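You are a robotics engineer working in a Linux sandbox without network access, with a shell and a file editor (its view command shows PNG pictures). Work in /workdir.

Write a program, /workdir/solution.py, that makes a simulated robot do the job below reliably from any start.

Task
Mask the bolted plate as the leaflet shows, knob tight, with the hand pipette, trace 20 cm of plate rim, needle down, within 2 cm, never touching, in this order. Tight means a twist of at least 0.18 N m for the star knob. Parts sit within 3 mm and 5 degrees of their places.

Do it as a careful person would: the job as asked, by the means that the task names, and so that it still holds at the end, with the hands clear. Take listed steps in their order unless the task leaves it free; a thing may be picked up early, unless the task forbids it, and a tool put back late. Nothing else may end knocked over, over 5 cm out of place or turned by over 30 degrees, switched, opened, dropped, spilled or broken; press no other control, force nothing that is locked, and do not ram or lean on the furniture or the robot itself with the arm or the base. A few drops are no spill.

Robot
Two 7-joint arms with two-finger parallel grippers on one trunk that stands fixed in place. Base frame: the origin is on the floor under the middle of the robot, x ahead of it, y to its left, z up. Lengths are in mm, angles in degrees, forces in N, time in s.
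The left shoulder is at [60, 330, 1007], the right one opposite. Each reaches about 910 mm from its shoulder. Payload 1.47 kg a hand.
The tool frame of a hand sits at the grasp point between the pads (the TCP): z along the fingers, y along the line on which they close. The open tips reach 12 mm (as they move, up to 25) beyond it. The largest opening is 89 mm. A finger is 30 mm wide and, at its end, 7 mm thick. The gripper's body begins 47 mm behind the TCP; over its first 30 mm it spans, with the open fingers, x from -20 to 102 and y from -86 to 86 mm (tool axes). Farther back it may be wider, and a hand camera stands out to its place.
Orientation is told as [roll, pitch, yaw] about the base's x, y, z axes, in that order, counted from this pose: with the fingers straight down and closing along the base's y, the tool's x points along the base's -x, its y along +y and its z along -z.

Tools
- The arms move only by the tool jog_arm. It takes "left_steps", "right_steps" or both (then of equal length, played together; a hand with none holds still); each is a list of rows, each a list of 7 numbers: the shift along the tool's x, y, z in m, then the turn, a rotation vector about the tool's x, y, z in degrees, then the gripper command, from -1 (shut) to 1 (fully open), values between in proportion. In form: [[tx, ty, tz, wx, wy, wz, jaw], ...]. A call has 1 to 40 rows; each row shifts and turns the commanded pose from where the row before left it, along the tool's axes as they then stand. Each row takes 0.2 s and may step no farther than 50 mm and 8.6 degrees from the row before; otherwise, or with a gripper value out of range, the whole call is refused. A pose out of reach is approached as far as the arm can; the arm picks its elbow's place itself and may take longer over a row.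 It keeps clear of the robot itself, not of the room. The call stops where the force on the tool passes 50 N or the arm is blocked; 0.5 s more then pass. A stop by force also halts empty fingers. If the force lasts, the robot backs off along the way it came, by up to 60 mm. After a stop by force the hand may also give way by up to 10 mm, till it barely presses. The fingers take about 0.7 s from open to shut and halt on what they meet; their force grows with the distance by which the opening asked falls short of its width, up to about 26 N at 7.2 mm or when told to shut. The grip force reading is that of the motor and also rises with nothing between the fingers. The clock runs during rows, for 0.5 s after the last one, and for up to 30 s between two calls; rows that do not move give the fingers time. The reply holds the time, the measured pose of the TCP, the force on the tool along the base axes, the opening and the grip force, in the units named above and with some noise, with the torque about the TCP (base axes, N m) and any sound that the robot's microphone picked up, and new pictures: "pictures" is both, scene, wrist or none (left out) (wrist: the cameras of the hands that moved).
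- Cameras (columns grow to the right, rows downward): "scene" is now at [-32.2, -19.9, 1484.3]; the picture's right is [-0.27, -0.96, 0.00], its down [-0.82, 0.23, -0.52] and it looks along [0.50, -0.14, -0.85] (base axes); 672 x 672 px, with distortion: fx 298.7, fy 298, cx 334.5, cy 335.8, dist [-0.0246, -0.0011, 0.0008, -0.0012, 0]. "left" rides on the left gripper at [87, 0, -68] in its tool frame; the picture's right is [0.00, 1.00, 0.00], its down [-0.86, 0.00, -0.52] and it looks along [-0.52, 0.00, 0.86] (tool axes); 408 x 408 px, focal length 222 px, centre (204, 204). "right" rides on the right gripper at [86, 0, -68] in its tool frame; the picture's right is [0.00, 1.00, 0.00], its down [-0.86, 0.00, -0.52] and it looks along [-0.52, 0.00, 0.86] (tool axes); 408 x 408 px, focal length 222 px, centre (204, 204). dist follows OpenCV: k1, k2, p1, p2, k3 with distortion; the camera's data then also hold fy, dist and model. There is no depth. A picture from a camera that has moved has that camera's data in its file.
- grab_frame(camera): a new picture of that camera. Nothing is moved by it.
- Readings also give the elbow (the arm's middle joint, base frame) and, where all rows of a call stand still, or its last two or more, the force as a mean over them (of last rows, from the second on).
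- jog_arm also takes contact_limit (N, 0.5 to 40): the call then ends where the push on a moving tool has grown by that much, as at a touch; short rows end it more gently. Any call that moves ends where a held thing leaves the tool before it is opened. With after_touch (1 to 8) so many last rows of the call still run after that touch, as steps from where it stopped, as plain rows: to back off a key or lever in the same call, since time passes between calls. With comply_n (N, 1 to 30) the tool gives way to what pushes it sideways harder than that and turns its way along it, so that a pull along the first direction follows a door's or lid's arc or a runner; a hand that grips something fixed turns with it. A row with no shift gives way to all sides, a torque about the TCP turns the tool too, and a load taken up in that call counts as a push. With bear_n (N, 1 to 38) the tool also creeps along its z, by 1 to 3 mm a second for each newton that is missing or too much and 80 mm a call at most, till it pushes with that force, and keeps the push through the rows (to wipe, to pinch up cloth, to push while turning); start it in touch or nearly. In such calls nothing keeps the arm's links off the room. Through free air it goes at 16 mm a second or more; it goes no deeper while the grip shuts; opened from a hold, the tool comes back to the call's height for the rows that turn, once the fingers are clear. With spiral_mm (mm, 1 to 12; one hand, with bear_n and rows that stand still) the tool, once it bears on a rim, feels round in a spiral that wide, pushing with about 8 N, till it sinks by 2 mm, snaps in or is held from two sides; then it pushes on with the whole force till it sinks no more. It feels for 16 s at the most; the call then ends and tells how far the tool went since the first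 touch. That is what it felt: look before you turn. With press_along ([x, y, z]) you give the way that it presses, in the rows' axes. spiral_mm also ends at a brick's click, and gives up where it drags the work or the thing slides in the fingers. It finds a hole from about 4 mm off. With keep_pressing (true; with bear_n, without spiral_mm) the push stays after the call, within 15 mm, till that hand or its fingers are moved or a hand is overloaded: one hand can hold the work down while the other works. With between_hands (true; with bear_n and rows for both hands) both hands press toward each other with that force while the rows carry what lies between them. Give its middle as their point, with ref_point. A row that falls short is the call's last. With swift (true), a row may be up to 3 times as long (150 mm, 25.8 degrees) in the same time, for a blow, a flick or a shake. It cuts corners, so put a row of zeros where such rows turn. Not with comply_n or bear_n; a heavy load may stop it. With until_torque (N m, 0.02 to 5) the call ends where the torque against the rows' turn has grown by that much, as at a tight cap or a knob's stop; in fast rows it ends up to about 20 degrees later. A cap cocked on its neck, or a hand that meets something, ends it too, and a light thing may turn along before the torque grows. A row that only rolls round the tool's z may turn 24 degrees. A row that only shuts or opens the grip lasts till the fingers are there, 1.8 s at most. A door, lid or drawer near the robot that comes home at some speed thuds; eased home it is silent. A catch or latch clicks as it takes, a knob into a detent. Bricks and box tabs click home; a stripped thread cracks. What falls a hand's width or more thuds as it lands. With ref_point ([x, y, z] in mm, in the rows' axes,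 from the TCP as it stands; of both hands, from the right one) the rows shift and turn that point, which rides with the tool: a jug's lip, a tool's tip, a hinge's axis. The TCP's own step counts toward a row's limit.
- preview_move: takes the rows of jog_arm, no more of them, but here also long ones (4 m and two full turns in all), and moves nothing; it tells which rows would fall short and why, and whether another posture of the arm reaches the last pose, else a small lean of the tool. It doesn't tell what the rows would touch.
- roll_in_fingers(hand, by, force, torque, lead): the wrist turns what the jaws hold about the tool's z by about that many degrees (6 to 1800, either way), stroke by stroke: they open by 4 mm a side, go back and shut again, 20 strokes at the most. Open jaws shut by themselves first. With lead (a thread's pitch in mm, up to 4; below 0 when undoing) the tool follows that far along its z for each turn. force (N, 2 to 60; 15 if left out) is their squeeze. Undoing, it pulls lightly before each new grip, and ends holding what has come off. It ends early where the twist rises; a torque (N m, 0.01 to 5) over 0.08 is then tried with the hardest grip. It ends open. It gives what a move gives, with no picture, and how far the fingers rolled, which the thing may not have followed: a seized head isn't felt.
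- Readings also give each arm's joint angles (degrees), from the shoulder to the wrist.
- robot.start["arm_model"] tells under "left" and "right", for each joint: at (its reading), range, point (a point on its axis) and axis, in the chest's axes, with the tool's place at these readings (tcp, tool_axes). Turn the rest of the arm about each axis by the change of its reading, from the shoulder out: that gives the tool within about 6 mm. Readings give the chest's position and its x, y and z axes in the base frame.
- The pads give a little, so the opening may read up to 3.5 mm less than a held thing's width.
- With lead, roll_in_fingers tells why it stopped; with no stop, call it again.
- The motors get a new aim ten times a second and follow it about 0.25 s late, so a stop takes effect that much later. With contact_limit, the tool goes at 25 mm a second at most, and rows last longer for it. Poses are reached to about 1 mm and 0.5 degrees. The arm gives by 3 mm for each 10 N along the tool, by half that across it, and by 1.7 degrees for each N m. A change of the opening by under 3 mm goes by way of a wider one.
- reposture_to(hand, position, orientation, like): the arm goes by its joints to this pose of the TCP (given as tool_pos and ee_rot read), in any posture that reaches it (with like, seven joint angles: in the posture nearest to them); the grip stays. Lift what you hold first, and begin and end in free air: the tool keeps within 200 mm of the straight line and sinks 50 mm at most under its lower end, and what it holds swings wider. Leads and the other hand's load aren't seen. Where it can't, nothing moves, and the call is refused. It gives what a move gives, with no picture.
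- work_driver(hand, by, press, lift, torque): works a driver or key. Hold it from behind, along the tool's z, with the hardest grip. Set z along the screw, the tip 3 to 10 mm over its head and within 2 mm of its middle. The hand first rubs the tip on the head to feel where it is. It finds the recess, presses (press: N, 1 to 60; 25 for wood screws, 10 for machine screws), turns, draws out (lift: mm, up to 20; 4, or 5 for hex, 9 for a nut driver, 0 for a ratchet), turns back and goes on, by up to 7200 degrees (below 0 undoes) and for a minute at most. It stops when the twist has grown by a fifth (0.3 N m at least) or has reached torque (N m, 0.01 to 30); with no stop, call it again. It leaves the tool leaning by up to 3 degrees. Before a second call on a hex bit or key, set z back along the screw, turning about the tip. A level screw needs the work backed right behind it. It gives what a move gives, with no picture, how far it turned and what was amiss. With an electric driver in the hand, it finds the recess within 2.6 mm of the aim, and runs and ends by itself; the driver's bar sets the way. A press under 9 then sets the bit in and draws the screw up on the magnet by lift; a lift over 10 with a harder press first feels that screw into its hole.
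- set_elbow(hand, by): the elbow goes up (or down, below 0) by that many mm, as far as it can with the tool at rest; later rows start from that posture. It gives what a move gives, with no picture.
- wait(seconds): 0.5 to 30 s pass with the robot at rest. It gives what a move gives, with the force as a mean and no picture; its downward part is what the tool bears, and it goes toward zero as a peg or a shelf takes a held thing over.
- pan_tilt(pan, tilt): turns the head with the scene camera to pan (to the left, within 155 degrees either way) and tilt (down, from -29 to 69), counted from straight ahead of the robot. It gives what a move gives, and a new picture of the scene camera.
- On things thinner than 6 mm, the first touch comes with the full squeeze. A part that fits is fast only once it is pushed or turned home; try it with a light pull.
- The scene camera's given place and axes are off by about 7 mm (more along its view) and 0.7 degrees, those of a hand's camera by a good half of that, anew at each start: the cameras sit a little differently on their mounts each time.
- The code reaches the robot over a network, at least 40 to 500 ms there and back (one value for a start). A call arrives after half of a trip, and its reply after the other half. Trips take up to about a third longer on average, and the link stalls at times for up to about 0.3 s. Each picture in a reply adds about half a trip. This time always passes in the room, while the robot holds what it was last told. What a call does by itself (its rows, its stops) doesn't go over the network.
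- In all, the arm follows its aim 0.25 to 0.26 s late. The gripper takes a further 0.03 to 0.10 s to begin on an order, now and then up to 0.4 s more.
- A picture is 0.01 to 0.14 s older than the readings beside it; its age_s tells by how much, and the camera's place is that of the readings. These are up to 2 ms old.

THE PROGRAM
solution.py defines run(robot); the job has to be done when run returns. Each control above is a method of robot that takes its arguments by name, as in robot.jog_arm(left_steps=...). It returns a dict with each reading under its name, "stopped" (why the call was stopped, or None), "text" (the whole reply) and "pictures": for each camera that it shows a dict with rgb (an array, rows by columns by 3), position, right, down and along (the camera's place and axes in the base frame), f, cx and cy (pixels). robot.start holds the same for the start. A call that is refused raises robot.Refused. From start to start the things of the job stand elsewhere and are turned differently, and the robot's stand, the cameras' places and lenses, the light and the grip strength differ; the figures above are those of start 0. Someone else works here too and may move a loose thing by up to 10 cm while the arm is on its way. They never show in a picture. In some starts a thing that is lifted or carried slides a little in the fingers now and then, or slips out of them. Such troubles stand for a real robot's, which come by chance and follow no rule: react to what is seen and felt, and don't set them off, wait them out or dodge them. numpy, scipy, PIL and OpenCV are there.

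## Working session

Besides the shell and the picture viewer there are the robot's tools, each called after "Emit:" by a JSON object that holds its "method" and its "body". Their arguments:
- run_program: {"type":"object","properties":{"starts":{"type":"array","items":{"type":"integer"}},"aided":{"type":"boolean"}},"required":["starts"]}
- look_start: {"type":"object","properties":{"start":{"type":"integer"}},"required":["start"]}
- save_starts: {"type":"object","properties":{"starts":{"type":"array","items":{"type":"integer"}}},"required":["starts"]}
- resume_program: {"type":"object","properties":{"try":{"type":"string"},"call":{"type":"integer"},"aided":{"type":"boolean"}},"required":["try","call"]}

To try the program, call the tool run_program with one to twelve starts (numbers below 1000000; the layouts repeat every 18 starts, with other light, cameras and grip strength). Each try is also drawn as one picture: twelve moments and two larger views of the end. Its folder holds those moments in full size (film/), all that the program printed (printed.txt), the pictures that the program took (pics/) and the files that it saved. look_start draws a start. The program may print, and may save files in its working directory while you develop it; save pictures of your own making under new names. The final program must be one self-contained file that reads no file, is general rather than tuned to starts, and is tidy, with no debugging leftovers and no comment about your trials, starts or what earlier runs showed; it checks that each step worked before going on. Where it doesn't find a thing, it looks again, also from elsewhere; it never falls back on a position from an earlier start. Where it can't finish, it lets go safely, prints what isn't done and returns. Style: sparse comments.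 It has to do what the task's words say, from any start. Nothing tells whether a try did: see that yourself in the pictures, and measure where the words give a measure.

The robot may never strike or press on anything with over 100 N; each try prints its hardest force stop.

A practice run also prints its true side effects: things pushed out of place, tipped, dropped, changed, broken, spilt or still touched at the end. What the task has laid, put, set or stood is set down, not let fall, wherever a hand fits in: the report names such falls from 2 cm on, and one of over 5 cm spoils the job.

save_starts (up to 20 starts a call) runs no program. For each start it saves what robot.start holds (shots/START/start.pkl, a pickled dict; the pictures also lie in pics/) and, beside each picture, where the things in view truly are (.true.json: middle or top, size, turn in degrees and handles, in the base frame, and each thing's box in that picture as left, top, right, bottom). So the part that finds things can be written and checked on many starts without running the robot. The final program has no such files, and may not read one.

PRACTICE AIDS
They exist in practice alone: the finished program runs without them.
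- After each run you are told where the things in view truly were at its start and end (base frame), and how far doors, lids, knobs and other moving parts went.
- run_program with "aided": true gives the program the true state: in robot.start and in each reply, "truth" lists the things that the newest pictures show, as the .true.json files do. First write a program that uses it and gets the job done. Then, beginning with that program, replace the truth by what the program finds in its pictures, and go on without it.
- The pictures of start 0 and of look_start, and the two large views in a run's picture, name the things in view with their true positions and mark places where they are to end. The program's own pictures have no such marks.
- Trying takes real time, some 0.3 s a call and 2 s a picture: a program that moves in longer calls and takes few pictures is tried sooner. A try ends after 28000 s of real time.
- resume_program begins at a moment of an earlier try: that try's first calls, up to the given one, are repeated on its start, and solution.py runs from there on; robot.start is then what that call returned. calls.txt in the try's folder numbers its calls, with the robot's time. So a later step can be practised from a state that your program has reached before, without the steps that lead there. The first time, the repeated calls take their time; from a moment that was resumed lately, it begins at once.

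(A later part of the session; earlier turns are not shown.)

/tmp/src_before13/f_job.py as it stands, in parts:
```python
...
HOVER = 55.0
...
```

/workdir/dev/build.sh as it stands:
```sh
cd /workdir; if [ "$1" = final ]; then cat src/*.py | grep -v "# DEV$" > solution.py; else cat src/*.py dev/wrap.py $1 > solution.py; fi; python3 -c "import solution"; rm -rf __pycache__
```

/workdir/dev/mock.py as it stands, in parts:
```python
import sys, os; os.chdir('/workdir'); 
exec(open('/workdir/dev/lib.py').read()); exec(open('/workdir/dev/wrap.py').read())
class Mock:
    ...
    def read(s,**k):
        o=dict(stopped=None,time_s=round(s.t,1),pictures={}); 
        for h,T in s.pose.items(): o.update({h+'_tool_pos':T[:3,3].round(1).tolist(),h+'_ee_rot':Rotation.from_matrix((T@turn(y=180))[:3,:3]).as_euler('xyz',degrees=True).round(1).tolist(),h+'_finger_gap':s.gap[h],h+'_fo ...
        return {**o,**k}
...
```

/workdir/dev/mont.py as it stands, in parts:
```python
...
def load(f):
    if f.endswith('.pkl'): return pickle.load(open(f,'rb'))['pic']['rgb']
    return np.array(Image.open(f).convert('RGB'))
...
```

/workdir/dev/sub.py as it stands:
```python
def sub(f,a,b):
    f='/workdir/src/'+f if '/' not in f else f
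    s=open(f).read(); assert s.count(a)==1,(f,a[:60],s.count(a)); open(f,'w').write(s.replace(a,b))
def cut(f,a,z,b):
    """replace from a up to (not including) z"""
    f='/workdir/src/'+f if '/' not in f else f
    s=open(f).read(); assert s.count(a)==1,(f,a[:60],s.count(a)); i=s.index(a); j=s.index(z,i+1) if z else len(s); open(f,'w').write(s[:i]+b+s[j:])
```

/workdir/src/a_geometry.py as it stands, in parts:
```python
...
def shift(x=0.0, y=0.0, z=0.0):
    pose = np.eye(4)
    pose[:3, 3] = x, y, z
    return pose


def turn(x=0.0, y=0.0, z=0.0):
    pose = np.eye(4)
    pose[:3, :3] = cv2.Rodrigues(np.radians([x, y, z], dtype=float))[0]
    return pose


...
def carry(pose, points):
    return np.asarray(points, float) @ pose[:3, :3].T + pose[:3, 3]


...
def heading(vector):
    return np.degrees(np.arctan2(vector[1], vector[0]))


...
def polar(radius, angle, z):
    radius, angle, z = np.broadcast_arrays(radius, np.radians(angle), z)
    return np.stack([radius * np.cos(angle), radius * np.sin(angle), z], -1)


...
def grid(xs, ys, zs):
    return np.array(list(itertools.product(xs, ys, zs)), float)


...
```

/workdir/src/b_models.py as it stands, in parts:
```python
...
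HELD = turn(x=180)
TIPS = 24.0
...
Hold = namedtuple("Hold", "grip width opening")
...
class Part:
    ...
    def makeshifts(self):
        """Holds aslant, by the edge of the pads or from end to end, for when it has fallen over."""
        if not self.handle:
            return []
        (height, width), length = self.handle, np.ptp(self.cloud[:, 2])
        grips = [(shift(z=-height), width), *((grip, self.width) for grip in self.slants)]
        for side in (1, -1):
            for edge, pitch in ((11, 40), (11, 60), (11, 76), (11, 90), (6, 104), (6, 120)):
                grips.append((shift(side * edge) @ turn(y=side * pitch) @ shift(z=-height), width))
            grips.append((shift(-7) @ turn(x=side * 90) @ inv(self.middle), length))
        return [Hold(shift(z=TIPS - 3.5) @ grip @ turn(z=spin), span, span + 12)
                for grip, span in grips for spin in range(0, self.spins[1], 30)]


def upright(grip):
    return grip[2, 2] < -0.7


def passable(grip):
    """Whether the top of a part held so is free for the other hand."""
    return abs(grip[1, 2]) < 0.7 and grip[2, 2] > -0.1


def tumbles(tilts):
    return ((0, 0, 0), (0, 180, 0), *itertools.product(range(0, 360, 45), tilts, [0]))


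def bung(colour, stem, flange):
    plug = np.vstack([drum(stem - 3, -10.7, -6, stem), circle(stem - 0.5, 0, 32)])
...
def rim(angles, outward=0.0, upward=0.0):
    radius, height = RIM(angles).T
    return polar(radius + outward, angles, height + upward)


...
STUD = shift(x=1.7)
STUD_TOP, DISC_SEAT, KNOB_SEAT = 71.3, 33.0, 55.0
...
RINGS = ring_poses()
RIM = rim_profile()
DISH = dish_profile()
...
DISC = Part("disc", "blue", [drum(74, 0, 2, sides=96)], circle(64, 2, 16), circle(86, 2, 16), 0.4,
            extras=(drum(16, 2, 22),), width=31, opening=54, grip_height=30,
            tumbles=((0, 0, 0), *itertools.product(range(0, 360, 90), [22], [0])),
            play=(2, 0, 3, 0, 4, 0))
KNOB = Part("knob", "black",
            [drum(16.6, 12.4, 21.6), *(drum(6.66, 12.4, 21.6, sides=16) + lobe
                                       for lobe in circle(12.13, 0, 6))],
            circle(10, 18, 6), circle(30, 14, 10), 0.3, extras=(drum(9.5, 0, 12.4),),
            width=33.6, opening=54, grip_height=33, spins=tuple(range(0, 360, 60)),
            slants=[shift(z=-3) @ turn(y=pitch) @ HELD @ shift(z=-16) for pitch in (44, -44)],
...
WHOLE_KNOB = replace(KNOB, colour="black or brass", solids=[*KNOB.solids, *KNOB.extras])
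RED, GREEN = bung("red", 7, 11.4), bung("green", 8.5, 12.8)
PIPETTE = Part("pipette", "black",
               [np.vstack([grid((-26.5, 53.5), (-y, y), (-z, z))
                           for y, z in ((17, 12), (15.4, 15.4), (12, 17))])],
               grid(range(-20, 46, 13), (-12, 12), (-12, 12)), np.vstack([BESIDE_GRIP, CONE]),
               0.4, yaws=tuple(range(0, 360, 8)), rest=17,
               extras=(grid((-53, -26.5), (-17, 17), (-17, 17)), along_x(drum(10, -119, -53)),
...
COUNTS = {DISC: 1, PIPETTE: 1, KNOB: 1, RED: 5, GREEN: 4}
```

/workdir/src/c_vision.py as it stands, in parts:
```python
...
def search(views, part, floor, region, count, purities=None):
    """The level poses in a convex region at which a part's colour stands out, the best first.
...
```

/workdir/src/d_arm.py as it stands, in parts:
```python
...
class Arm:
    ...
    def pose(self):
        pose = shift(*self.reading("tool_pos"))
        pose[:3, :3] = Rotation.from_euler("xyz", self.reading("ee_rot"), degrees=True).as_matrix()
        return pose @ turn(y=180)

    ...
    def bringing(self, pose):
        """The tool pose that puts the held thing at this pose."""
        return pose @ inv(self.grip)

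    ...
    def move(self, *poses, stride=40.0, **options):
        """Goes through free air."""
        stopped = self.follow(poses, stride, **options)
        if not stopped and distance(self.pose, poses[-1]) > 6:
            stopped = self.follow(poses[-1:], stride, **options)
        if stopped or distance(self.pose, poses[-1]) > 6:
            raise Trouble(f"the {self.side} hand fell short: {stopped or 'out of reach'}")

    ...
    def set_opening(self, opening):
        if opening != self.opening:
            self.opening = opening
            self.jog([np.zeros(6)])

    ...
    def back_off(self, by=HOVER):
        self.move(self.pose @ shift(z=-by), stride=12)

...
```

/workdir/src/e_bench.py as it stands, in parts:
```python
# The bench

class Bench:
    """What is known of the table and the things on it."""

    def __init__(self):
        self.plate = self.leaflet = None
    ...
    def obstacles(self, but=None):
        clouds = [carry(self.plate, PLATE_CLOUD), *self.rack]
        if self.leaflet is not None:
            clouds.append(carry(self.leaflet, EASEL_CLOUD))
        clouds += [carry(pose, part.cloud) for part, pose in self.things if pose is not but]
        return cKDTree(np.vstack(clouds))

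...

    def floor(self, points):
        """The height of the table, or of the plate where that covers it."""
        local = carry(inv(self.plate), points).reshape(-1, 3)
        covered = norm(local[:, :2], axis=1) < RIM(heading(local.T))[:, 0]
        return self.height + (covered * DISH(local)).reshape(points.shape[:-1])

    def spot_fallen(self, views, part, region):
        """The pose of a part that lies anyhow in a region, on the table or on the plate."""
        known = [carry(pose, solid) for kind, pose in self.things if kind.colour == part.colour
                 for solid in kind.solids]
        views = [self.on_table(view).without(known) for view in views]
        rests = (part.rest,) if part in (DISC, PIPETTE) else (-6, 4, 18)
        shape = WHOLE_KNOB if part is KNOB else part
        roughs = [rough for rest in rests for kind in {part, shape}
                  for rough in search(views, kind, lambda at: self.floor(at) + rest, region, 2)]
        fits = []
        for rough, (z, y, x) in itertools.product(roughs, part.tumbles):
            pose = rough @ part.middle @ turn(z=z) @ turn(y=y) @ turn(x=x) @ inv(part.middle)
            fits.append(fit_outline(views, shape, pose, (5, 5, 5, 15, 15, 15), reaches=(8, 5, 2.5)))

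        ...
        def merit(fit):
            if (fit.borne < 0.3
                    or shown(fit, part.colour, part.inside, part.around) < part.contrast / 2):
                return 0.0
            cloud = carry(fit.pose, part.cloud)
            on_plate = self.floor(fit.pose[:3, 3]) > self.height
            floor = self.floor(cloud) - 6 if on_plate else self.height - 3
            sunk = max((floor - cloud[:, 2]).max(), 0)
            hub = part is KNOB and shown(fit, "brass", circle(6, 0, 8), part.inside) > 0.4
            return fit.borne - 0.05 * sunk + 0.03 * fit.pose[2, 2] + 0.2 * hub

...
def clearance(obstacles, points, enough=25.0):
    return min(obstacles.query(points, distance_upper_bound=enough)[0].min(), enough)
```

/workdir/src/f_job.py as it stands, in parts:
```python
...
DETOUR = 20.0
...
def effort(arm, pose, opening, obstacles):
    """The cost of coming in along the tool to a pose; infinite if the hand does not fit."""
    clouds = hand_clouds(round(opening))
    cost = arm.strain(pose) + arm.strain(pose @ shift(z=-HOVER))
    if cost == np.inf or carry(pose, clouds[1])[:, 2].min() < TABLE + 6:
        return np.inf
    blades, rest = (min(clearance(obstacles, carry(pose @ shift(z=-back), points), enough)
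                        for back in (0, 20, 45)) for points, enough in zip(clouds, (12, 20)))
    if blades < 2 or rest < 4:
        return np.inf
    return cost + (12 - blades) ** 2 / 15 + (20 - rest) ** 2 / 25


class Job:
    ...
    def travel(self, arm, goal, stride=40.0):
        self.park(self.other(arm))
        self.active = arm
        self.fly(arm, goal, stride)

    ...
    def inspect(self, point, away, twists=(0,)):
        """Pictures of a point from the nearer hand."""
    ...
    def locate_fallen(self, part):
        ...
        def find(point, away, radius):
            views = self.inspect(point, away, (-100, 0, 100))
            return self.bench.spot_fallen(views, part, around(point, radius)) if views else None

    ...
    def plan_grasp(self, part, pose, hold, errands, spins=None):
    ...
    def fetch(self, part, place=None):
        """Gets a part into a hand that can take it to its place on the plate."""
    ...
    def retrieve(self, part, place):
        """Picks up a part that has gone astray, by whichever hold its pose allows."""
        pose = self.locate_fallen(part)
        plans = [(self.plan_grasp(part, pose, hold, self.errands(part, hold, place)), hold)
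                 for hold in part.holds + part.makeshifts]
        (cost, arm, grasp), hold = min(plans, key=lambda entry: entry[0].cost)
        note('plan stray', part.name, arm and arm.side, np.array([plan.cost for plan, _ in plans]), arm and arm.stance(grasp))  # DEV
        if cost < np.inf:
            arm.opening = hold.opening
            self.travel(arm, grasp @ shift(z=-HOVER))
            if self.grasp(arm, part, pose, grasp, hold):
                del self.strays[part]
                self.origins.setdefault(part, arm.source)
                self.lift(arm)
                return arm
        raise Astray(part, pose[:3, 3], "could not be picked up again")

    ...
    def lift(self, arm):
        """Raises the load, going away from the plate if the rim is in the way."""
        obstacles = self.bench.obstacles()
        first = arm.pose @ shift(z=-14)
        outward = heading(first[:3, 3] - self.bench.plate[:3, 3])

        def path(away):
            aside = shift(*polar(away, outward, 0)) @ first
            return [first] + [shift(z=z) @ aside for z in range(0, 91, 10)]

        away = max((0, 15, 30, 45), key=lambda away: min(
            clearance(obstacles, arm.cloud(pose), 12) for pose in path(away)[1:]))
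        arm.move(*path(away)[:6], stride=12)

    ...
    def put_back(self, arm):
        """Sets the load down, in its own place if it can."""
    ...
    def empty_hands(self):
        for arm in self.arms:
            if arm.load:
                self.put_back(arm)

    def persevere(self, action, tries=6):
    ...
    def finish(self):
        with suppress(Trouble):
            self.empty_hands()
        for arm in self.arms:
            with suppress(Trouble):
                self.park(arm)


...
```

```bash
cd /workdir; sed -n '150,260p' src/c_vision.py; cp -r src dev/src_033; for r in runs/033*; do echo $r $(tail -1 $r/calls.txt) $(head -c 200 $r/printed.txt); done
```

```text
def outline(view, solids, pose, spacing=2.5):
    """Points on the visible outline of convex solids, with their outward normals in the picture."""
    points, normals, owners, hulls = [], [], [], []
    for number, solid in enumerate(solids):
        pixels = view.project(carry(pose, solid))
        a = cv2.convexHull(pixels.astype(np.float32), returnPoints=False)[:, 0]
        b = np.roll(a, -1)
        sides = pixels[b] - pixels[a]
        lengths = norm(sides, axis=1) + 1e-9
        outward = sides[:, ::-1] * [1, -1] / lengths[:, None]
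        ends = np.r_[0, np.cumsum(lengths)]
        along = np.arange(0, ends[-1], np.clip(spacing, ends[-1] / 200, ends[-1] / 16))
        k = np.searchsorted(ends[:-1], along, "right") - 1
        share = ((along - ends[k]) / lengths[k])[:, None]
        points.append(solid[a[k]] * (1 - share) + solid[b[k]] * share)
        normals.append(outward[k])
        owners.append(np.full(len(k), number))
        hulls.append((outward, (outward * pixels[a]).sum(1)))
    points, normals, owners = np.vstack(points), np.vstack(normals), np.concatenate(owners)
    pixels = view.project(carry(pose, points))
    keep = view.shows(pixels) & view.shows(pixels + 2 * normals)
    for number, (outward, offsets) in enumerate(hulls):
        keep &= (owners == number) | (((pixels + normals) @ outward.T - offsets).max(1) > 0.5)
    return points[keep], normals[keep]


def edges(view, tone, solids, pose, reach):
    """Pairs outline points with the nearby places where the tone falls off."""
    points, normals = outline(view, solids, pose)
    pixels = view.project(carry(pose, points))
    offsets = np.arange(-reach - 2, reach + 2.01, 0.25)
    profile = sample(tone, pixels[:, None] + normals[:, None] * offsets[:, None])
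    fall = -4 * gaussian_filter1d(profile, 3, axis=1, order=1, mode="nearest")
    peak = (fall * np.exp(-0.5 * (offsets / (reach + 1)) ** 2)).argmax(1)
    strength = fall[np.arange(len(peak)), peak]
    near = abs(offsets - offsets[peak][:, None]) < 2.6
    weight = np.maximum(fall - 0.5 * strength[:, None], 0) * near + 1e-9
    found = (weight * offsets).sum(1) / weight.sum(1)
    good = (strength > 2.0) & (abs(found) <= reach)
    places = pixels + normals * found[:, None]
    return points[good], places[good], normals[good], len(points)


def fit_outline(views, part, pose, freedom, slack=(0,) * 6, reaches=(8, 4, 2.5), faces=()):
    """Fits a part's pose to pictures, and tells what share of its outline they bear out.

    freedom is the likely error of the pose in its six own axes, slack that of the camera's mount.
    faces are pieces of the part that have outlines of their own.
    """
    scale = np.r_[freedom, slack].astype(float)
    free = np.flatnonzero(scale)
    shapes = [part.solids, *([face] for face in faces)]
    sights = [(view, view.tone(part.colour), shape) for view in views for shape in shapes]

    def poses(state):
        change = np.zeros(12)
        change[free] = state * scale[free]
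        return pose @ part.middle @ step(change[:6]) @ inv(part.middle), step(change[6:])

    def misses(state):
        trial, nudge = poses(state)
        return np.concatenate([
            ((view.project(carry(trial, points), nudge) - places) * normals).sum(1)
            for (view, _, _), (points, places, normals, _) in zip(sights, pairs)])

    def residuals(state):
        miss = misses(state) / (reach / 4)
        damped = np.arcsinh(miss) if reach > 4 else np.sign(miss) * np.sqrt(np.log1p(miss ** 2))
        return np.r_[damped * reach / 4, 0.5 * state]

    state = np.zeros(len(free))
    for reach in reaches:
        trial, nudge = poses(state)
        pairs = [edges(view, tone, shape, view.pose @ inv(view.pose @ nudge) @ trial, reach)
                 for view, tone, shape in sights]
        state = least_squares(residuals, state, max_nfev=20).x
    trial, nudge = poses(state)
    size = np.ptp(views[0].project(carry(trial, part.solids[0])), axis=0).max()
    hits = np.exp(-0.5 * (misses(state) / np.clip(size / 120, 1, 2.5)) ** 2).sum()
    return Fit(trial, hits / max(sum(pair[3] for pair in pairs), 12), nudge)


def fit_held(view, part, pose):
    """Fits the pose of a part between the fingers, where it may have slid down and tipped."""
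    centre = pose @ part.middle
    down = -pose[2, :3] * [1, 0, 1] - [0, 0, part is not PIPETTE]
    down /= max(norm(down), 0.1)

    def merit(fit):
        change = difference(centre, fit.pose @ part.middle)
        slide = max(change[:3] @ down, 0)
        return (fit.borne - 0.004 * slide - 0.015 * norm(change[:3] - slide * down)
                - 0.008 * abs(change[4]))

    fits = []
    for slide, tip in itertools.product((0, 4, 8, 12, 16), (0, -6, 6)):
        guess = centre @ shift(*slide * down) @ turn(y=tip) @ inv(part.middle)
        fits.append(fit_outline([view], part, guess, part.play, reaches=(7, 4, 2.5),
                                faces=part.faces))
        if merit(fits[-1]) > 0.8:
            break
    return max(fits, key=merit)


runs/033_start516 309 698.8 s jog_arm
runs/033_start517 292 682.2 s jog_arm
runs/033_start518 288 667.5 s jog_arm
runs/033_start519 228 693.9 s jog_arm Trying again: the red bung slipped out of the fingers. Trying again: the red bung could not be picked up again. Trying again: the red bung could not be picked up again. Trying again: the red bung coul
runs/033_start520 322 801.9 s jog_arm Trying again: the knob slipped out of the fingers.
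runs/033_start521 279 635.6 s jog_arm
runs/033_start525 282 646.4 s jog_arm
runs/033_start526 318 688.3 s jog_arm
runs/033_start528 302 681.9 s jog_arm
runs/033_start530 295 699.0 s jog_arm
runs/033_start532 296 688.5 s jog_arm
runs/033_start533 283 679.1 s jog_arm
```

```bash
cd /workdir; cat > /tmp/e1.py <<'E'
import sys; sys.path.insert(0,'/workdir/dev')
from sub import *
sub('b_models.py','''                for grip, span in grips for spin in range(0, self.spins[1], 30)]
''','''                for grip, span in grips for spin in range(0, self.spins[1], 30)]

    def pinches(self, pose):
        """Holds with both fingertips at one height, however it lies, to get it into the open."""
        corners = carry(pose, np.vstack([*self.solids, *self.extras]))
        centre = shift(*(pose @ self.middle)[:3, 3]) @ turn(z=heading(pose[:, 2]))
        holds = []
        for yaw, pitch in itertools.product(range(0, 360, 15), range(-57, 58, 19)):
            tool = centre @ turn(z=yaw) @ HELD @ turn(y=pitch)
            low, high = np.percentile(carry(inv(tool), corners)[:, 1], (0, 100))
            tool = tool @ shift(np.clip(pitch / 3, -10, 10), (low + high) / 2, 5 - TIPS)
            tips = carry(tool, grid((-15, 15), [0], [TIPS]))
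            grip = inv(shift(z=corners[:, 2].min() + 4 - tips[:, 2].min()) @ tool) @ pose
            if self.handle and not upright(grip):
                holds.append(Hold(grip, high - low - 1, high - low + 12))
        return holds
''')
sub('b_models.py','abs(grip[1, 2]) < 0.7 and','abs(grip[1, 2]) < 0.15 and')
sub('f_job.py','''                 for hold in part.holds + part.makeshifts]
        (cost, arm, grasp), hold''','''                 for hold in part.holds + part.makeshifts]
        if all(plan.cost > 2 * DETOUR for plan, _ in plans):
            for hold in part.pinches(pose):
                skew = abs(hold.grip[1, 2]) * norm(hold.grip[1, :2])
                errands = dict.fromkeys(self.ready, DETOUR + 40 * skew)
                plans.append((self.plan_grasp(part, pose, hold, errands, [0]), hold))
        (cost, arm, grasp), hold''')
sub('f_job.py','''    blades, rest = (min(clearance(obstacles, carry(pose @ shift(z=-back), points), enough)
                        for back in (0, 20, 45)) for points, enough in zip(clouds, (12, 20)))
''','''    way = [pose @ shift(z=-back) for back in (0, 20, 45)]
    if pose[2, 2] > -0.97:
        way += [shift(z=up) @ pose @ shift(z=-HOVER) for up in (15, 35, 55)]
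    blades, rest = (min(clearance(obstacles, carry(stage, points), enough) for stage in way)
                    for points, enough in zip(clouds, (12, 20)))
''')
sub('f_job.py','max((0, 15, 30, 45), key','max((0, 15, 30, 45, 60), key')
E
python3 /tmp/e1.py
cat > dev/y3.py <<'E'
import os; os.environ['OMP_NUM_THREADS']=os.environ['OPENBLAS_NUM_THREADS']='1'
src=open('/workdir/dev/mock.py').read().split("if __name__")[0]; exec(src)
def note(*a): pass
m=Mock(519,6); job=Job(m); B=job.bench
B.plate,B.leaflet,B.rack,lo,og,P=pickle.load(open('dev/519.pkl','rb'))
B.loose={p:lo[p.name] for p in COUNTS}; job.origins={p:og[p.name] for p in COUNTS if p.name in og}
for arm in job.arms: arm.plate=B.plate
part=RED; holds=part.holds+part.makeshifts; E=[job.errands(part,h,RINGS[4]) for h in holds]
def best(P):
    c=[job.plan_grasp(part,P,h,e).cost for h,e in zip(holds,E)]
    if min(c)<40: return f'   h{np.argmin(c):<5}'
    pl=[(job.plan_grasp(part,P,h,dict.fromkeys(job.ready,20+40*abs(h.grip[1,2])*norm(h.grip[1,:2])),[0]),h) for h in part.pinches(P)]
    p,h=min(pl,key=lambda e:e[0].cost)
    if p.cost==np.inf: return '    .    '
    return f'{p.cost:3.0f}/{np.degrees(np.arccos(-p.pose[2,2])):2.0f}/{np.degrees(np.arccos(abs(h.grip[1,2]))):2.0f}'
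t=time.time(); print(best(P),time.time()-t)
def one(a):
    out=''
    for depth in (-50,-25,-5,15,30,45):
        row=[best(B.plate@shift(*polar(RIM(a)[0]-depth,a,11.3))@turn(z=a+yaw)@turn(y=104)) for yaw in range(0,181,30)]
        out+=f'angle {a:4} depth {depth:3} '+' '.join(row)+'\n'
    return out
from multiprocessing import Pool
with Pool(2) as P: print(*P.map(one,(60,85,120,150,-60,-120)),sep='')
E
time python3 dev/y3.py
```

```text
 46/38/21 2.406467914581299
angle   60 depth -50    h7        h15       h16     36/19/14  39/38/14  40/ 0/75    h6    
angle   60 depth -25    h8        h16     50/38/33  42/38/14  47/38/20    h13     39/38/90
angle   60 depth  -5  46/57/90  47/57/90  59/57/47  53/57/20  55/57/20  62/57/61  48/57/90
angle   60 depth  15     .         .         .         .         .         .         .    
angle   60 depth  30     .         .         .         .         .         .         .    
angle   60 depth  45     .         .         .         .         .         .         .    
angle   85 depth -50    h14       h14       h16     32/ 0/14  32/38/90    h13       h6    
angle   85 depth -25    h14       h15     41/38/14  39/19/14  43/38/20  33/38/90  30/38/90
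angle   85 depth  -5    h16     42/38/75  46/38/20  41/38/14  51/38/33  41/57/90  34/38/90
angle   85 depth  15  38/57/90  54/57/75  53/57/20  49/57/14  59/57/33  56/57/75  45/57/90
angle   85 depth  30  63/57/75     .         .         .         .         .         .    
angle   85 depth  45     .         .         .         .         .         .         .    
angle  120 depth -50    h13       h13       h15     31/19/14  32/19/14    h6        h6    
angle  120 depth -25    h14       h8      37/19/14  32/19/14  40/38/14  32/19/90    h6    
angle  120 depth  -5    h8        h16     48/38/20  43/38/14  50/57/14  44/38/75  38/38/90
angle  120 depth  15  51/57/90  52/57/75  65/57/47  57/57/14  65/57/33  64/57/61  48/57/90
angle  120 depth  30  49/57/90  66/57/61  69/57/33     .         .         .         .    
angle  120 depth  45     .         .         .         .         .         .         .    
angle  150 depth -50    h14       h13       h7        h7        h7        h6        h6    
angle  150 depth -25    h16       h15     35/ 0/75  45/19/33  39/19/14  52/38/33  52/57/75
angle  150 depth  -5     .         .         .         .         .         .         .    
angle  150 depth  15     .         .         .         .         .         .         .    
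angle  150 depth  30     .         .         .         .         .         .         .    
angle  150 depth  45     .         .         .         .         .         .         .    
angle  -60 depth -50    h7        h7      46/38/20  52/38/47  40/57/90  32/19/90    h13   
angle  -60 depth -25  29/19/90  37/19/75  44/38/14  43/19/20  54/38/61  37/38/90  45/38/75
angle  -60 depth  -5    h8      60/38/47  55/38/20  58/38/20     .      53/38/61  37/38/90
angle  -60 depth  15     .         .         .         .         .         .         .    
angle  -60 depth  30     .         .         .         .         .         .         .    
angle  -60 depth  45     .         .         .         .         .         .         .    
angle -120 depth -50    h6        h7        h8      50/38/61  45/19/20    h6        h6    
angle -120 depth -25    h14       h8      39/38/75  47/38/33  38/38/14  46/38/20    h6    
angle -120 depth  -5  45/38/75    h16     51/38/61  49/38/20  49/38/14  58/38/47  49/38/75
angle -120 depth  15  53/57/90  70/57/61  72/57/33  66/57/14  78/57/33  79/57/61  64/57/90
angle -120 depth  30     .         .         .         .         .         .         .    
angle -120 depth  45     .         .         .         .         .         .         .    

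real	3m50.826s
user	7m31.579s
sys	0m0.104s
```

```bash
cd /workdir; cat > /tmp/e2.py <<'E'
import sys; sys.path.insert(0,'/workdir/dev')
from sub import *
cut('e_bench.py','    def floor(self, points):','    def spot_fallen','''    def floor(self, points, margin=0.0):
        """The height of the table, or of the plate where that covers it by more than a margin."""
        local = carry(inv(self.plate), points).reshape(-1, 3)
        covered = norm(local[:, :2], axis=1) < RIM(heading(local.T))[:, 0] - margin
        return self.height + (covered * DISH(local)).reshape(points.shape[:-1])

    def by_rim(self, point):
        """Whether a point lies on the table just beside or under the rim."""
        return (point[2] < self.height + 25
                and self.floor(point, -OVERHANG) > self.floor(point, OVERHANG))

    def outward(self, point, length):
        return polar(length, heading(point - self.plate[:3, 3]), 0)

''')
cut('e_bench.py','        rests = (part.rest,)','        fits = []\n        for rough, (z','''        rests = (part.rest,) if part in (DISC, PIPETTE) else (4, -6, 18)
        floors = [lambda at, rest=rest: self.floor(at) + rest for rest in rests]
        floors.append(lambda at: self.floor(at, OVERHANG) + rests[0])
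        shape = WHOLE_KNOB if part is KNOB else part
        roughs = [rough for floor in floors for kind in {part, shape}
                  for rough in search(views, kind, floor, region, 2)]
''')
sub('e_bench.py','''            cloud = carry(fit.pose, part.cloud)
            on_plate = self.floor(fit.pose[:3, 3]) > self.height
''','''            place, cloud = fit.pose[:3, 3], carry(fit.pose, part.cloud)
            on_plate = self.floor(place) > self.height and not self.by_rim(place)
''')
sub('e_bench.py','''# The bench

''','''# The bench

OVERHANG = 40.0


''')
sub('f_job.py','''            views = self.inspect(point, away, (-100, 0, 100))
''','''            aside = self.bench.outward(point, 55 * self.bench.by_rim(point))
            views = self.inspect(point + aside, away, (-100, 0, 100))
''')
sub('f_job.py','''        outward = heading(first[:3, 3] - self.bench.plate[:3, 3])
''','')
sub('f_job.py','''shift(*polar(away, outward, 0)) @ first''','''shift(*self.bench.outward(first[:3, 3], away)) @ first''')
E
python3 /tmp/e2.py
cat > dev/x9.py <<'E'

def _run(robot):
    job = Job(robot); rng = np.random.default_rng(int(robot.start['left_tool_pos'][0] * 10))
    job.persevere(job.survey, 3); B = job.bench
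    job.persevere(job.fit_disc, 3); note('STEP OK disc')
    def strand(part, place):
        arm = job.fetch(part, place); obstacles = B.obstacles(); want = rng.uniform(-30, 12)
        for k in range(4000):
            a = rng.choice([-1, 1]) * rng.uniform(65, 135); depth = want - k / 100
            P = arm.plate @ shift(*polar(RIM(a)[0] - depth, a, 24)) @ turn(z=a + rng.choice([-1, 1]) * rng.uniform(20, 80)) @ turn(y=rng.uniform(45, 62)) @ turn(z=rng.uniform(0, 360))
            if clearance(obstacles, P[None, :3, 3], 30) >= 30 and effort(arm, arm.bringing(P), arm.gap + 14, obstacles) < 22: break
        else: return job.put_back(arm)
        goal = arm.bringing(P); job.travel(arm, goal @ shift(z=-HOVER)); arm.move(goal, stride=8)
        arm.load = None; arm.set_opening(arm.gap + 14); arm.back_off(); job.strays[part] = P[:3, 3] + rng.normal(size=3) * 40
        note('DROP', part.name, round(a), round(depth), P[:3, 3])
    for n in (-1, 0, 1, 5):
        part = KNOB if n < 0 else RED if n < 5 else GREEN
        try:
            if n >= 0 or rng.random() < .5:
                with suppress(Trouble): strand(part, STUD @ shift(z=KNOB_SEAT) if n < 0 else RINGS[n])
            job.persevere(job.fit_knob if n < 0 else partial(job.fit_bung, part, RINGS[n]), 3); note('STEP OK', part.name)
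        except Trouble as e:
            note('STEP FAILED', e); job.strays.clear()
            with suppress(Trouble): job.empty_hands()
    job.finish()
E
bash dev/build.sh
```

```text
(no output)
```

Emit:
{"method": "run_program", "body": {"starts": [519], "aided": true}}

```text
start 519: the program ran to its end; ended at 700 s after 277 calls; force stops 0; side effects: none; picture: runs/034_start519/film.png
truly, at the start (base frame, mm): masking disc middle [564.0, 171.0, 751.0], turned -118.0 degrees; star knob middle [394.0, -583.0, 752.0], turned -64.0 degrees; masking bung middle [254.0, 272.0, 762.0], turned -95.0 degrees; masking bung middle [249.0, 224.0, 762.0], turned -95.0 degrees; masking bung middle [245.0, 176.0, 762.0], turned -95.0 degrees; masking bung middle [301.0, 268.0, 762.0], turned -95.0 degrees; masking bung middle [297.0, 220.0, 762.0], turned -95.0 degrees; masking bung middle [293.0, 172.0, 762.0], turned -95.0 degrees; masking bung middle [349.0, 264.0, 762.0], turned -95.0 degrees; masking bung middle [345.0, 216.0, 762.0], turned -95.0 degrees; masking bung middle [341.0, 168.0, 762.0], turned -95.0 degrees; hand pipette middle [378.0, -461.0, 757.0], turned -118.0 degrees; bolted seat plate middle [413.0, -150.0, 791.0], turned -90.0 degrees; plug rack middle [297.0, 220.0, 748.0], turned -95.0 degrees; leaflet middle [661.0, -175.0, 873.0], turned -88.0 degrees
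truly, at the end (base frame, mm): masking disc middle [416.0, -150.0, 784.0], turned -138.0 degrees; star knob middle [415.0, -150.0, 807.0], turned -60.0 degrees; masking bung middle [490.0, -54.0, 790.0], turned -166.0 degrees; masking bung middle [524.0, -150.0, 790.0], turned -169.0 degrees; masking bung middle [515.0, -98.0, 790.0], turned -123.0 degrees; masking bung middle [490.0, -246.0, 790.0], turned 170.0 degrees; masking bung middle [515.0, -202.0, 790.0], turned -168.0 degrees; masking bung middle [541.0, -247.0, 810.0], turned 142.0 degrees; masking bung middle [427.0, -331.0, 812.0], turned -142.0 degrees; masking bung middle [541.0, -53.0, 810.0], turned -128.0 degrees; masking bung middle [427.0, 31.0, 812.0], turned -95.0 degrees; hand pipette middle [379.0, -461.0, 757.0], turned -117.0 degrees; bolted seat plate middle [413.0, -150.0, 791.0], turned -90.0 degrees
cpu 42 sim 700.3 pics 70
```

```bash
cd /workdir; cat > dev/x10.py <<'E'

def _run(robot):
    job = Job(robot); job.persevere(job.survey, 3); B = job.bench
    B.fitted = [(DISC, B.plate @ STUD @ shift(z=DISC_SEAT)), (KNOB, B.plate @ STUD @ shift(z=KNOB_SEAT))] + [(RED, B.plate @ r) for r in RINGS[:4]]
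    job.origins = {DISC: shift(564, 171, 740), KNOB: shift(394, -583, 740), RED: shift(249, 224, 756)}
    job.strays[RED] = np.array([470., 0, 900])
    job.persevere(partial(job.fit_bung, RED, RINGS[4]), 4); note('STEP OK')
    job.finish()
E
bash dev/build.sh dev/x10.py
```

```text
(no output)
```

Emit:
{"method": "resume_program", "body": {"try": "033_start519", "call": 163, "aided": true}}

```text
start 519: the program ran to its end; ended at 765 s after 128 calls; force stops 0; side effects: none; picture: runs/035_start519/film.png
truly, at the start (base frame, mm): masking disc middle [564.0, 171.0, 751.0], turned -118.0 degrees; star knob middle [394.0, -583.0, 752.0], turned -64.0 degrees; masking bung middle [254.0, 272.0, 762.0], turned -95.0 degrees; masking bung middle [249.0, 224.0, 762.0], turned -95.0 degrees; masking bung middle [245.0, 176.0, 762.0], turned -95.0 degrees; masking bung middle [301.0, 268.0, 762.0], turned -95.0 degrees; masking bung middle [297.0, 220.0, 762.0], turned -95.0 degrees; masking bung middle [293.0, 172.0, 762.0], turned -95.0 degrees; masking bung middle [349.0, 264.0, 762.0], turned -95.0 degrees; masking bung middle [345.0, 216.0, 762.0], turned -95.0 degrees; masking bung middle [341.0, 168.0, 762.0], turned -95.0 degrees; hand pipette middle [378.0, -461.0, 757.0], turned -118.0 degrees; bolted seat plate middle [413.0, -150.0, 791.0], turned -90.0 degrees; plug rack middle [297.0, 220.0, 748.0], turned -95.0 degrees; leaflet middle [661.0, -175.0, 873.0], turned -88.0 degrees
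truly, at the end (base frame, mm): masking disc middle [416.0, -150.0, 784.0], turned -134.0 degrees; star knob middle [415.0, -150.0, 807.0], turned -56.0 degrees; masking bung middle [490.0, -54.0, 790.0], turned -166.0 degrees; masking bung middle [524.0, -150.0, 790.0], turned -164.0 degrees; masking bung middle [515.0, -98.0, 790.0], turned -171.0 degrees; masking bung middle [490.0, -246.0, 790.0], turned 167.0 degrees; masking bung middle [515.0, -202.0, 790.0], turned -171.0 degrees; masking bung middle [294.0, 172.0, 762.0], turned -94.0 degrees; masking bung middle [349.0, 264.0, 762.0], turned -94.0 degrees; masking bung middle [346.0, 216.0, 762.0], turned -94.0 degrees; masking bung middle [342.0, 169.0, 762.0], turned -95.0 degrees; hand pipette middle [378.0, -461.0, 757.0], turned -118.0 degrees; bolted seat plate middle [413.0, -150.0, 791.0], turned -90.0 degrees
cpu 34 sim 764.6 pics 34
```

```bash
cd /workdir; d=$(ls -d runs/035*); echo $d; grep -v -E "^(jog_arm|PIC|set_elbow)" $(find $d -name log.txt) | cut -c1-220; grep -E "force|thud" $(find $d -name log.txt) | cut -c1-250; bash dev/build.sh dev/x9.py
```

```text
runs/035_start519
[6] calib left 0.91 [ 413.5 -149.4  739. ] -0.16 [ 0.6 -0.1 13.1  0.2  0.  -0. ]
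[11] calib right 0.89 [ 413.5 -149.9  740.1] -0.13 [ 3.1  0.7  0.  -0.  -0.3  0.3]
[17] fallen red bung [470.    0.  793.8] [446.5  96.3 752.4  68.1 -67.7 -28. ]
[17] plan stray red bung left [ inf  inf  inf  inf  inf  inf  inf  inf  inf  inf  inf  inf  inf  inf  inf  inf  inf  inf  inf  inf  inf  inf  inf  inf  inf  inf  inf  inf  inf  inf  inf  inf  inf  inf  inf  inf  inf  inf
  inf  inf  inf  inf  inf  inf  inf  inf  inf  inf  inf  inf  inf  inf  inf  inf  inf  inf  inf  inf  inf  inf 50.9  inf  inf  inf  inf  inf  inf 47.1  inf  inf  inf  inf  inf  inf 50.9 53.7  inf
  inf  inf  inf  inf 55.3  inf  inf  inf  inf  inf  inf 61.2  inf  inf  inf  inf  inf  inf  inf  inf  inf  inf  inf  inf  inf  inf  inf  inf  inf  inf  inf  inf  inf  inf  inf  inf  inf  inf  inf
  inf  inf  inf  inf  inf  inf  inf  inf  inf  inf  inf  inf  inf  inf  inf  inf  inf  inf  inf  inf  inf  inf  inf  inf  inf  inf 67.4  inf  inf  inf  inf  inf  inf 51.5  inf  inf  inf  inf  inf
 47.3 53.1  inf  inf  inf  inf  inf 48.9 56.8  inf  inf  inf  inf 60.6 50.7 57.8  inf  inf  inf  inf  inf 51.9 56.7  inf  inf  inf  inf  inf  inf 64.9] [456.9 -30.8 772.5 -33.   18.9  91. ]
reposture_to l 0 {'position': [221.2, 674.9, 1080.0], 'orientation': [0.0, 0.0, -115.04964327705584], 'like': [-64.95035672294414, 0, 0, 110, 0, 75, 0]} t 591.3 [221.3, 674.9, 1080.3] [-0.1, 0.0, -115.2] F [0.7, -0.6, 0.
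[18]   close red bung [450.9  92.3 750.1] err [-0.1  0.3  0.1] 70.7 0.5 -0.7 0.2
[19]   gauge [ 0.2 -0.6 -7.8] 0.91 gap 33.5 true [-0.6 -0.5 -0.3] tilt 98 vs 106.1
[19]   put [ 0.2  0.1 -0.4]
[25] fallen red bung [564.  171.  740.1] [564.6 171.1 751.7  69.6 -67.5 -24.5]
[25] plan stray red bung left [ inf  inf  inf  inf  inf  inf  0.1  1.   inf  inf  inf  inf  inf 16.  17.3  inf  inf  inf] [520.8 -16.9 772.   -3.1   3.2 -26.1]
[26]   close red bung [569.  166.6 750.7] err [ 0.  -0.4  0.7] 89.0 0.7 0.0 -1.2
[27]   gauge [0.1 0.4 0.4] 0.86 gap 22.3 true [-1.2 -0.3 -0.1] tilt 54 vs 54.1
[27] handover 1.0 270 [ 488.4  -42.5 1000.   -50.     0.   -47.5] [ 456.8   37.9 1014.7   54.1    0.   -38. ]
reposture_to r 0 {'position': [219.8, -673.0, 1080.0], 'orientation': [1.2722218725854067e-14, 0.0, 114.9537994742317], 'like': [-65.04620052576831, 0, 0, 110, 0, 75, 0]} t 681.7 [219.6, -672.6, 1080.1] [0.0, -0.1, 115.2
[30]   gauge [ 0.1  1.2 -0.6] 0.96 gap 13.4 true [-0.6  0.1  0.2] tilt 1 vs 0.1
[30]   put [-0.3  0.1 -0.1]
[30] plan red bung right 1.8 [249. 224. 756.] [585.1  71.2 785.5   0.    0.    3.8]
reposture_to r 0 {'position': [221.4944310236392, 143.4354991276075, 1080.0], 'orientation': [0.0, -1.2722218725854067e-14, -108.831667560142], 'like': [71.168332439858, 0, 0, 110, 0, 75, 0]} t 725.6 [221.5, 143.7, 1080.
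[31]   seen red bung [248.8 222.8 762.1] err [-0.2 -0.2  0.1] 0.0
[32]   close red bung [248.9 222.5 762.1] err [-0.1 -0.5  0.1] 92.8 0.5 -0.8 -0.9
[33]   gauge [ 0.6 -0.6 -3.2] 0.91 gap 13.7 true [-0.2 -0.3 -0.2] tilt 21 vs 20.1
[33]   lined [-1.1 -0.2]
[33]   lined [ 0.8 -0.7]
[33]   lined [ 0.8 -0.2]
[33]   press 9 [-0.2  0.1  0.9] ['snap'] [ 0.1 -0.6 -0.9]
[34]   left red bung 0.94 [-0.2  0.  -0.1]
[34] STEP OK
jog_arm l 18 {'contact_limit': 5} t 616.5 [572.3, 168.1, 771.3] [-9.4, -35.5, -113.5] F [-0.2, -0.1, 0.6] gap 33.5 q [-6, 44, 16, 91, 21, 68, 59]  stopped in row 16 (left hand): the force on the tool changed by as much as was asked; the commanded pos
jog_arm r 18 {'contact_limit': 5} t 716.5 [248.7, 224.0, 790.4] [0.0, 0.1, -104.6] F [0.8, 0.0, 1.4] gap 13.4 q [-70, -47, 132, 97, 41, 55, -29]  stopped in row 15 (right hand): the force on the tool changed by as much as was asked; the commanded pos
jog_arm r 12 {'contact_limit': 9} t 756.2 [483.5, -241.2, 812.3] [12.7, 12.4, -178.8] F [-0.1, 0.8, 0.7] gap 13.7 q [43, 6, -27, 142, -30, 27, 42] snap stopped in row 12 (right hand): the force on the tool changed by as much as was asked; the command
```

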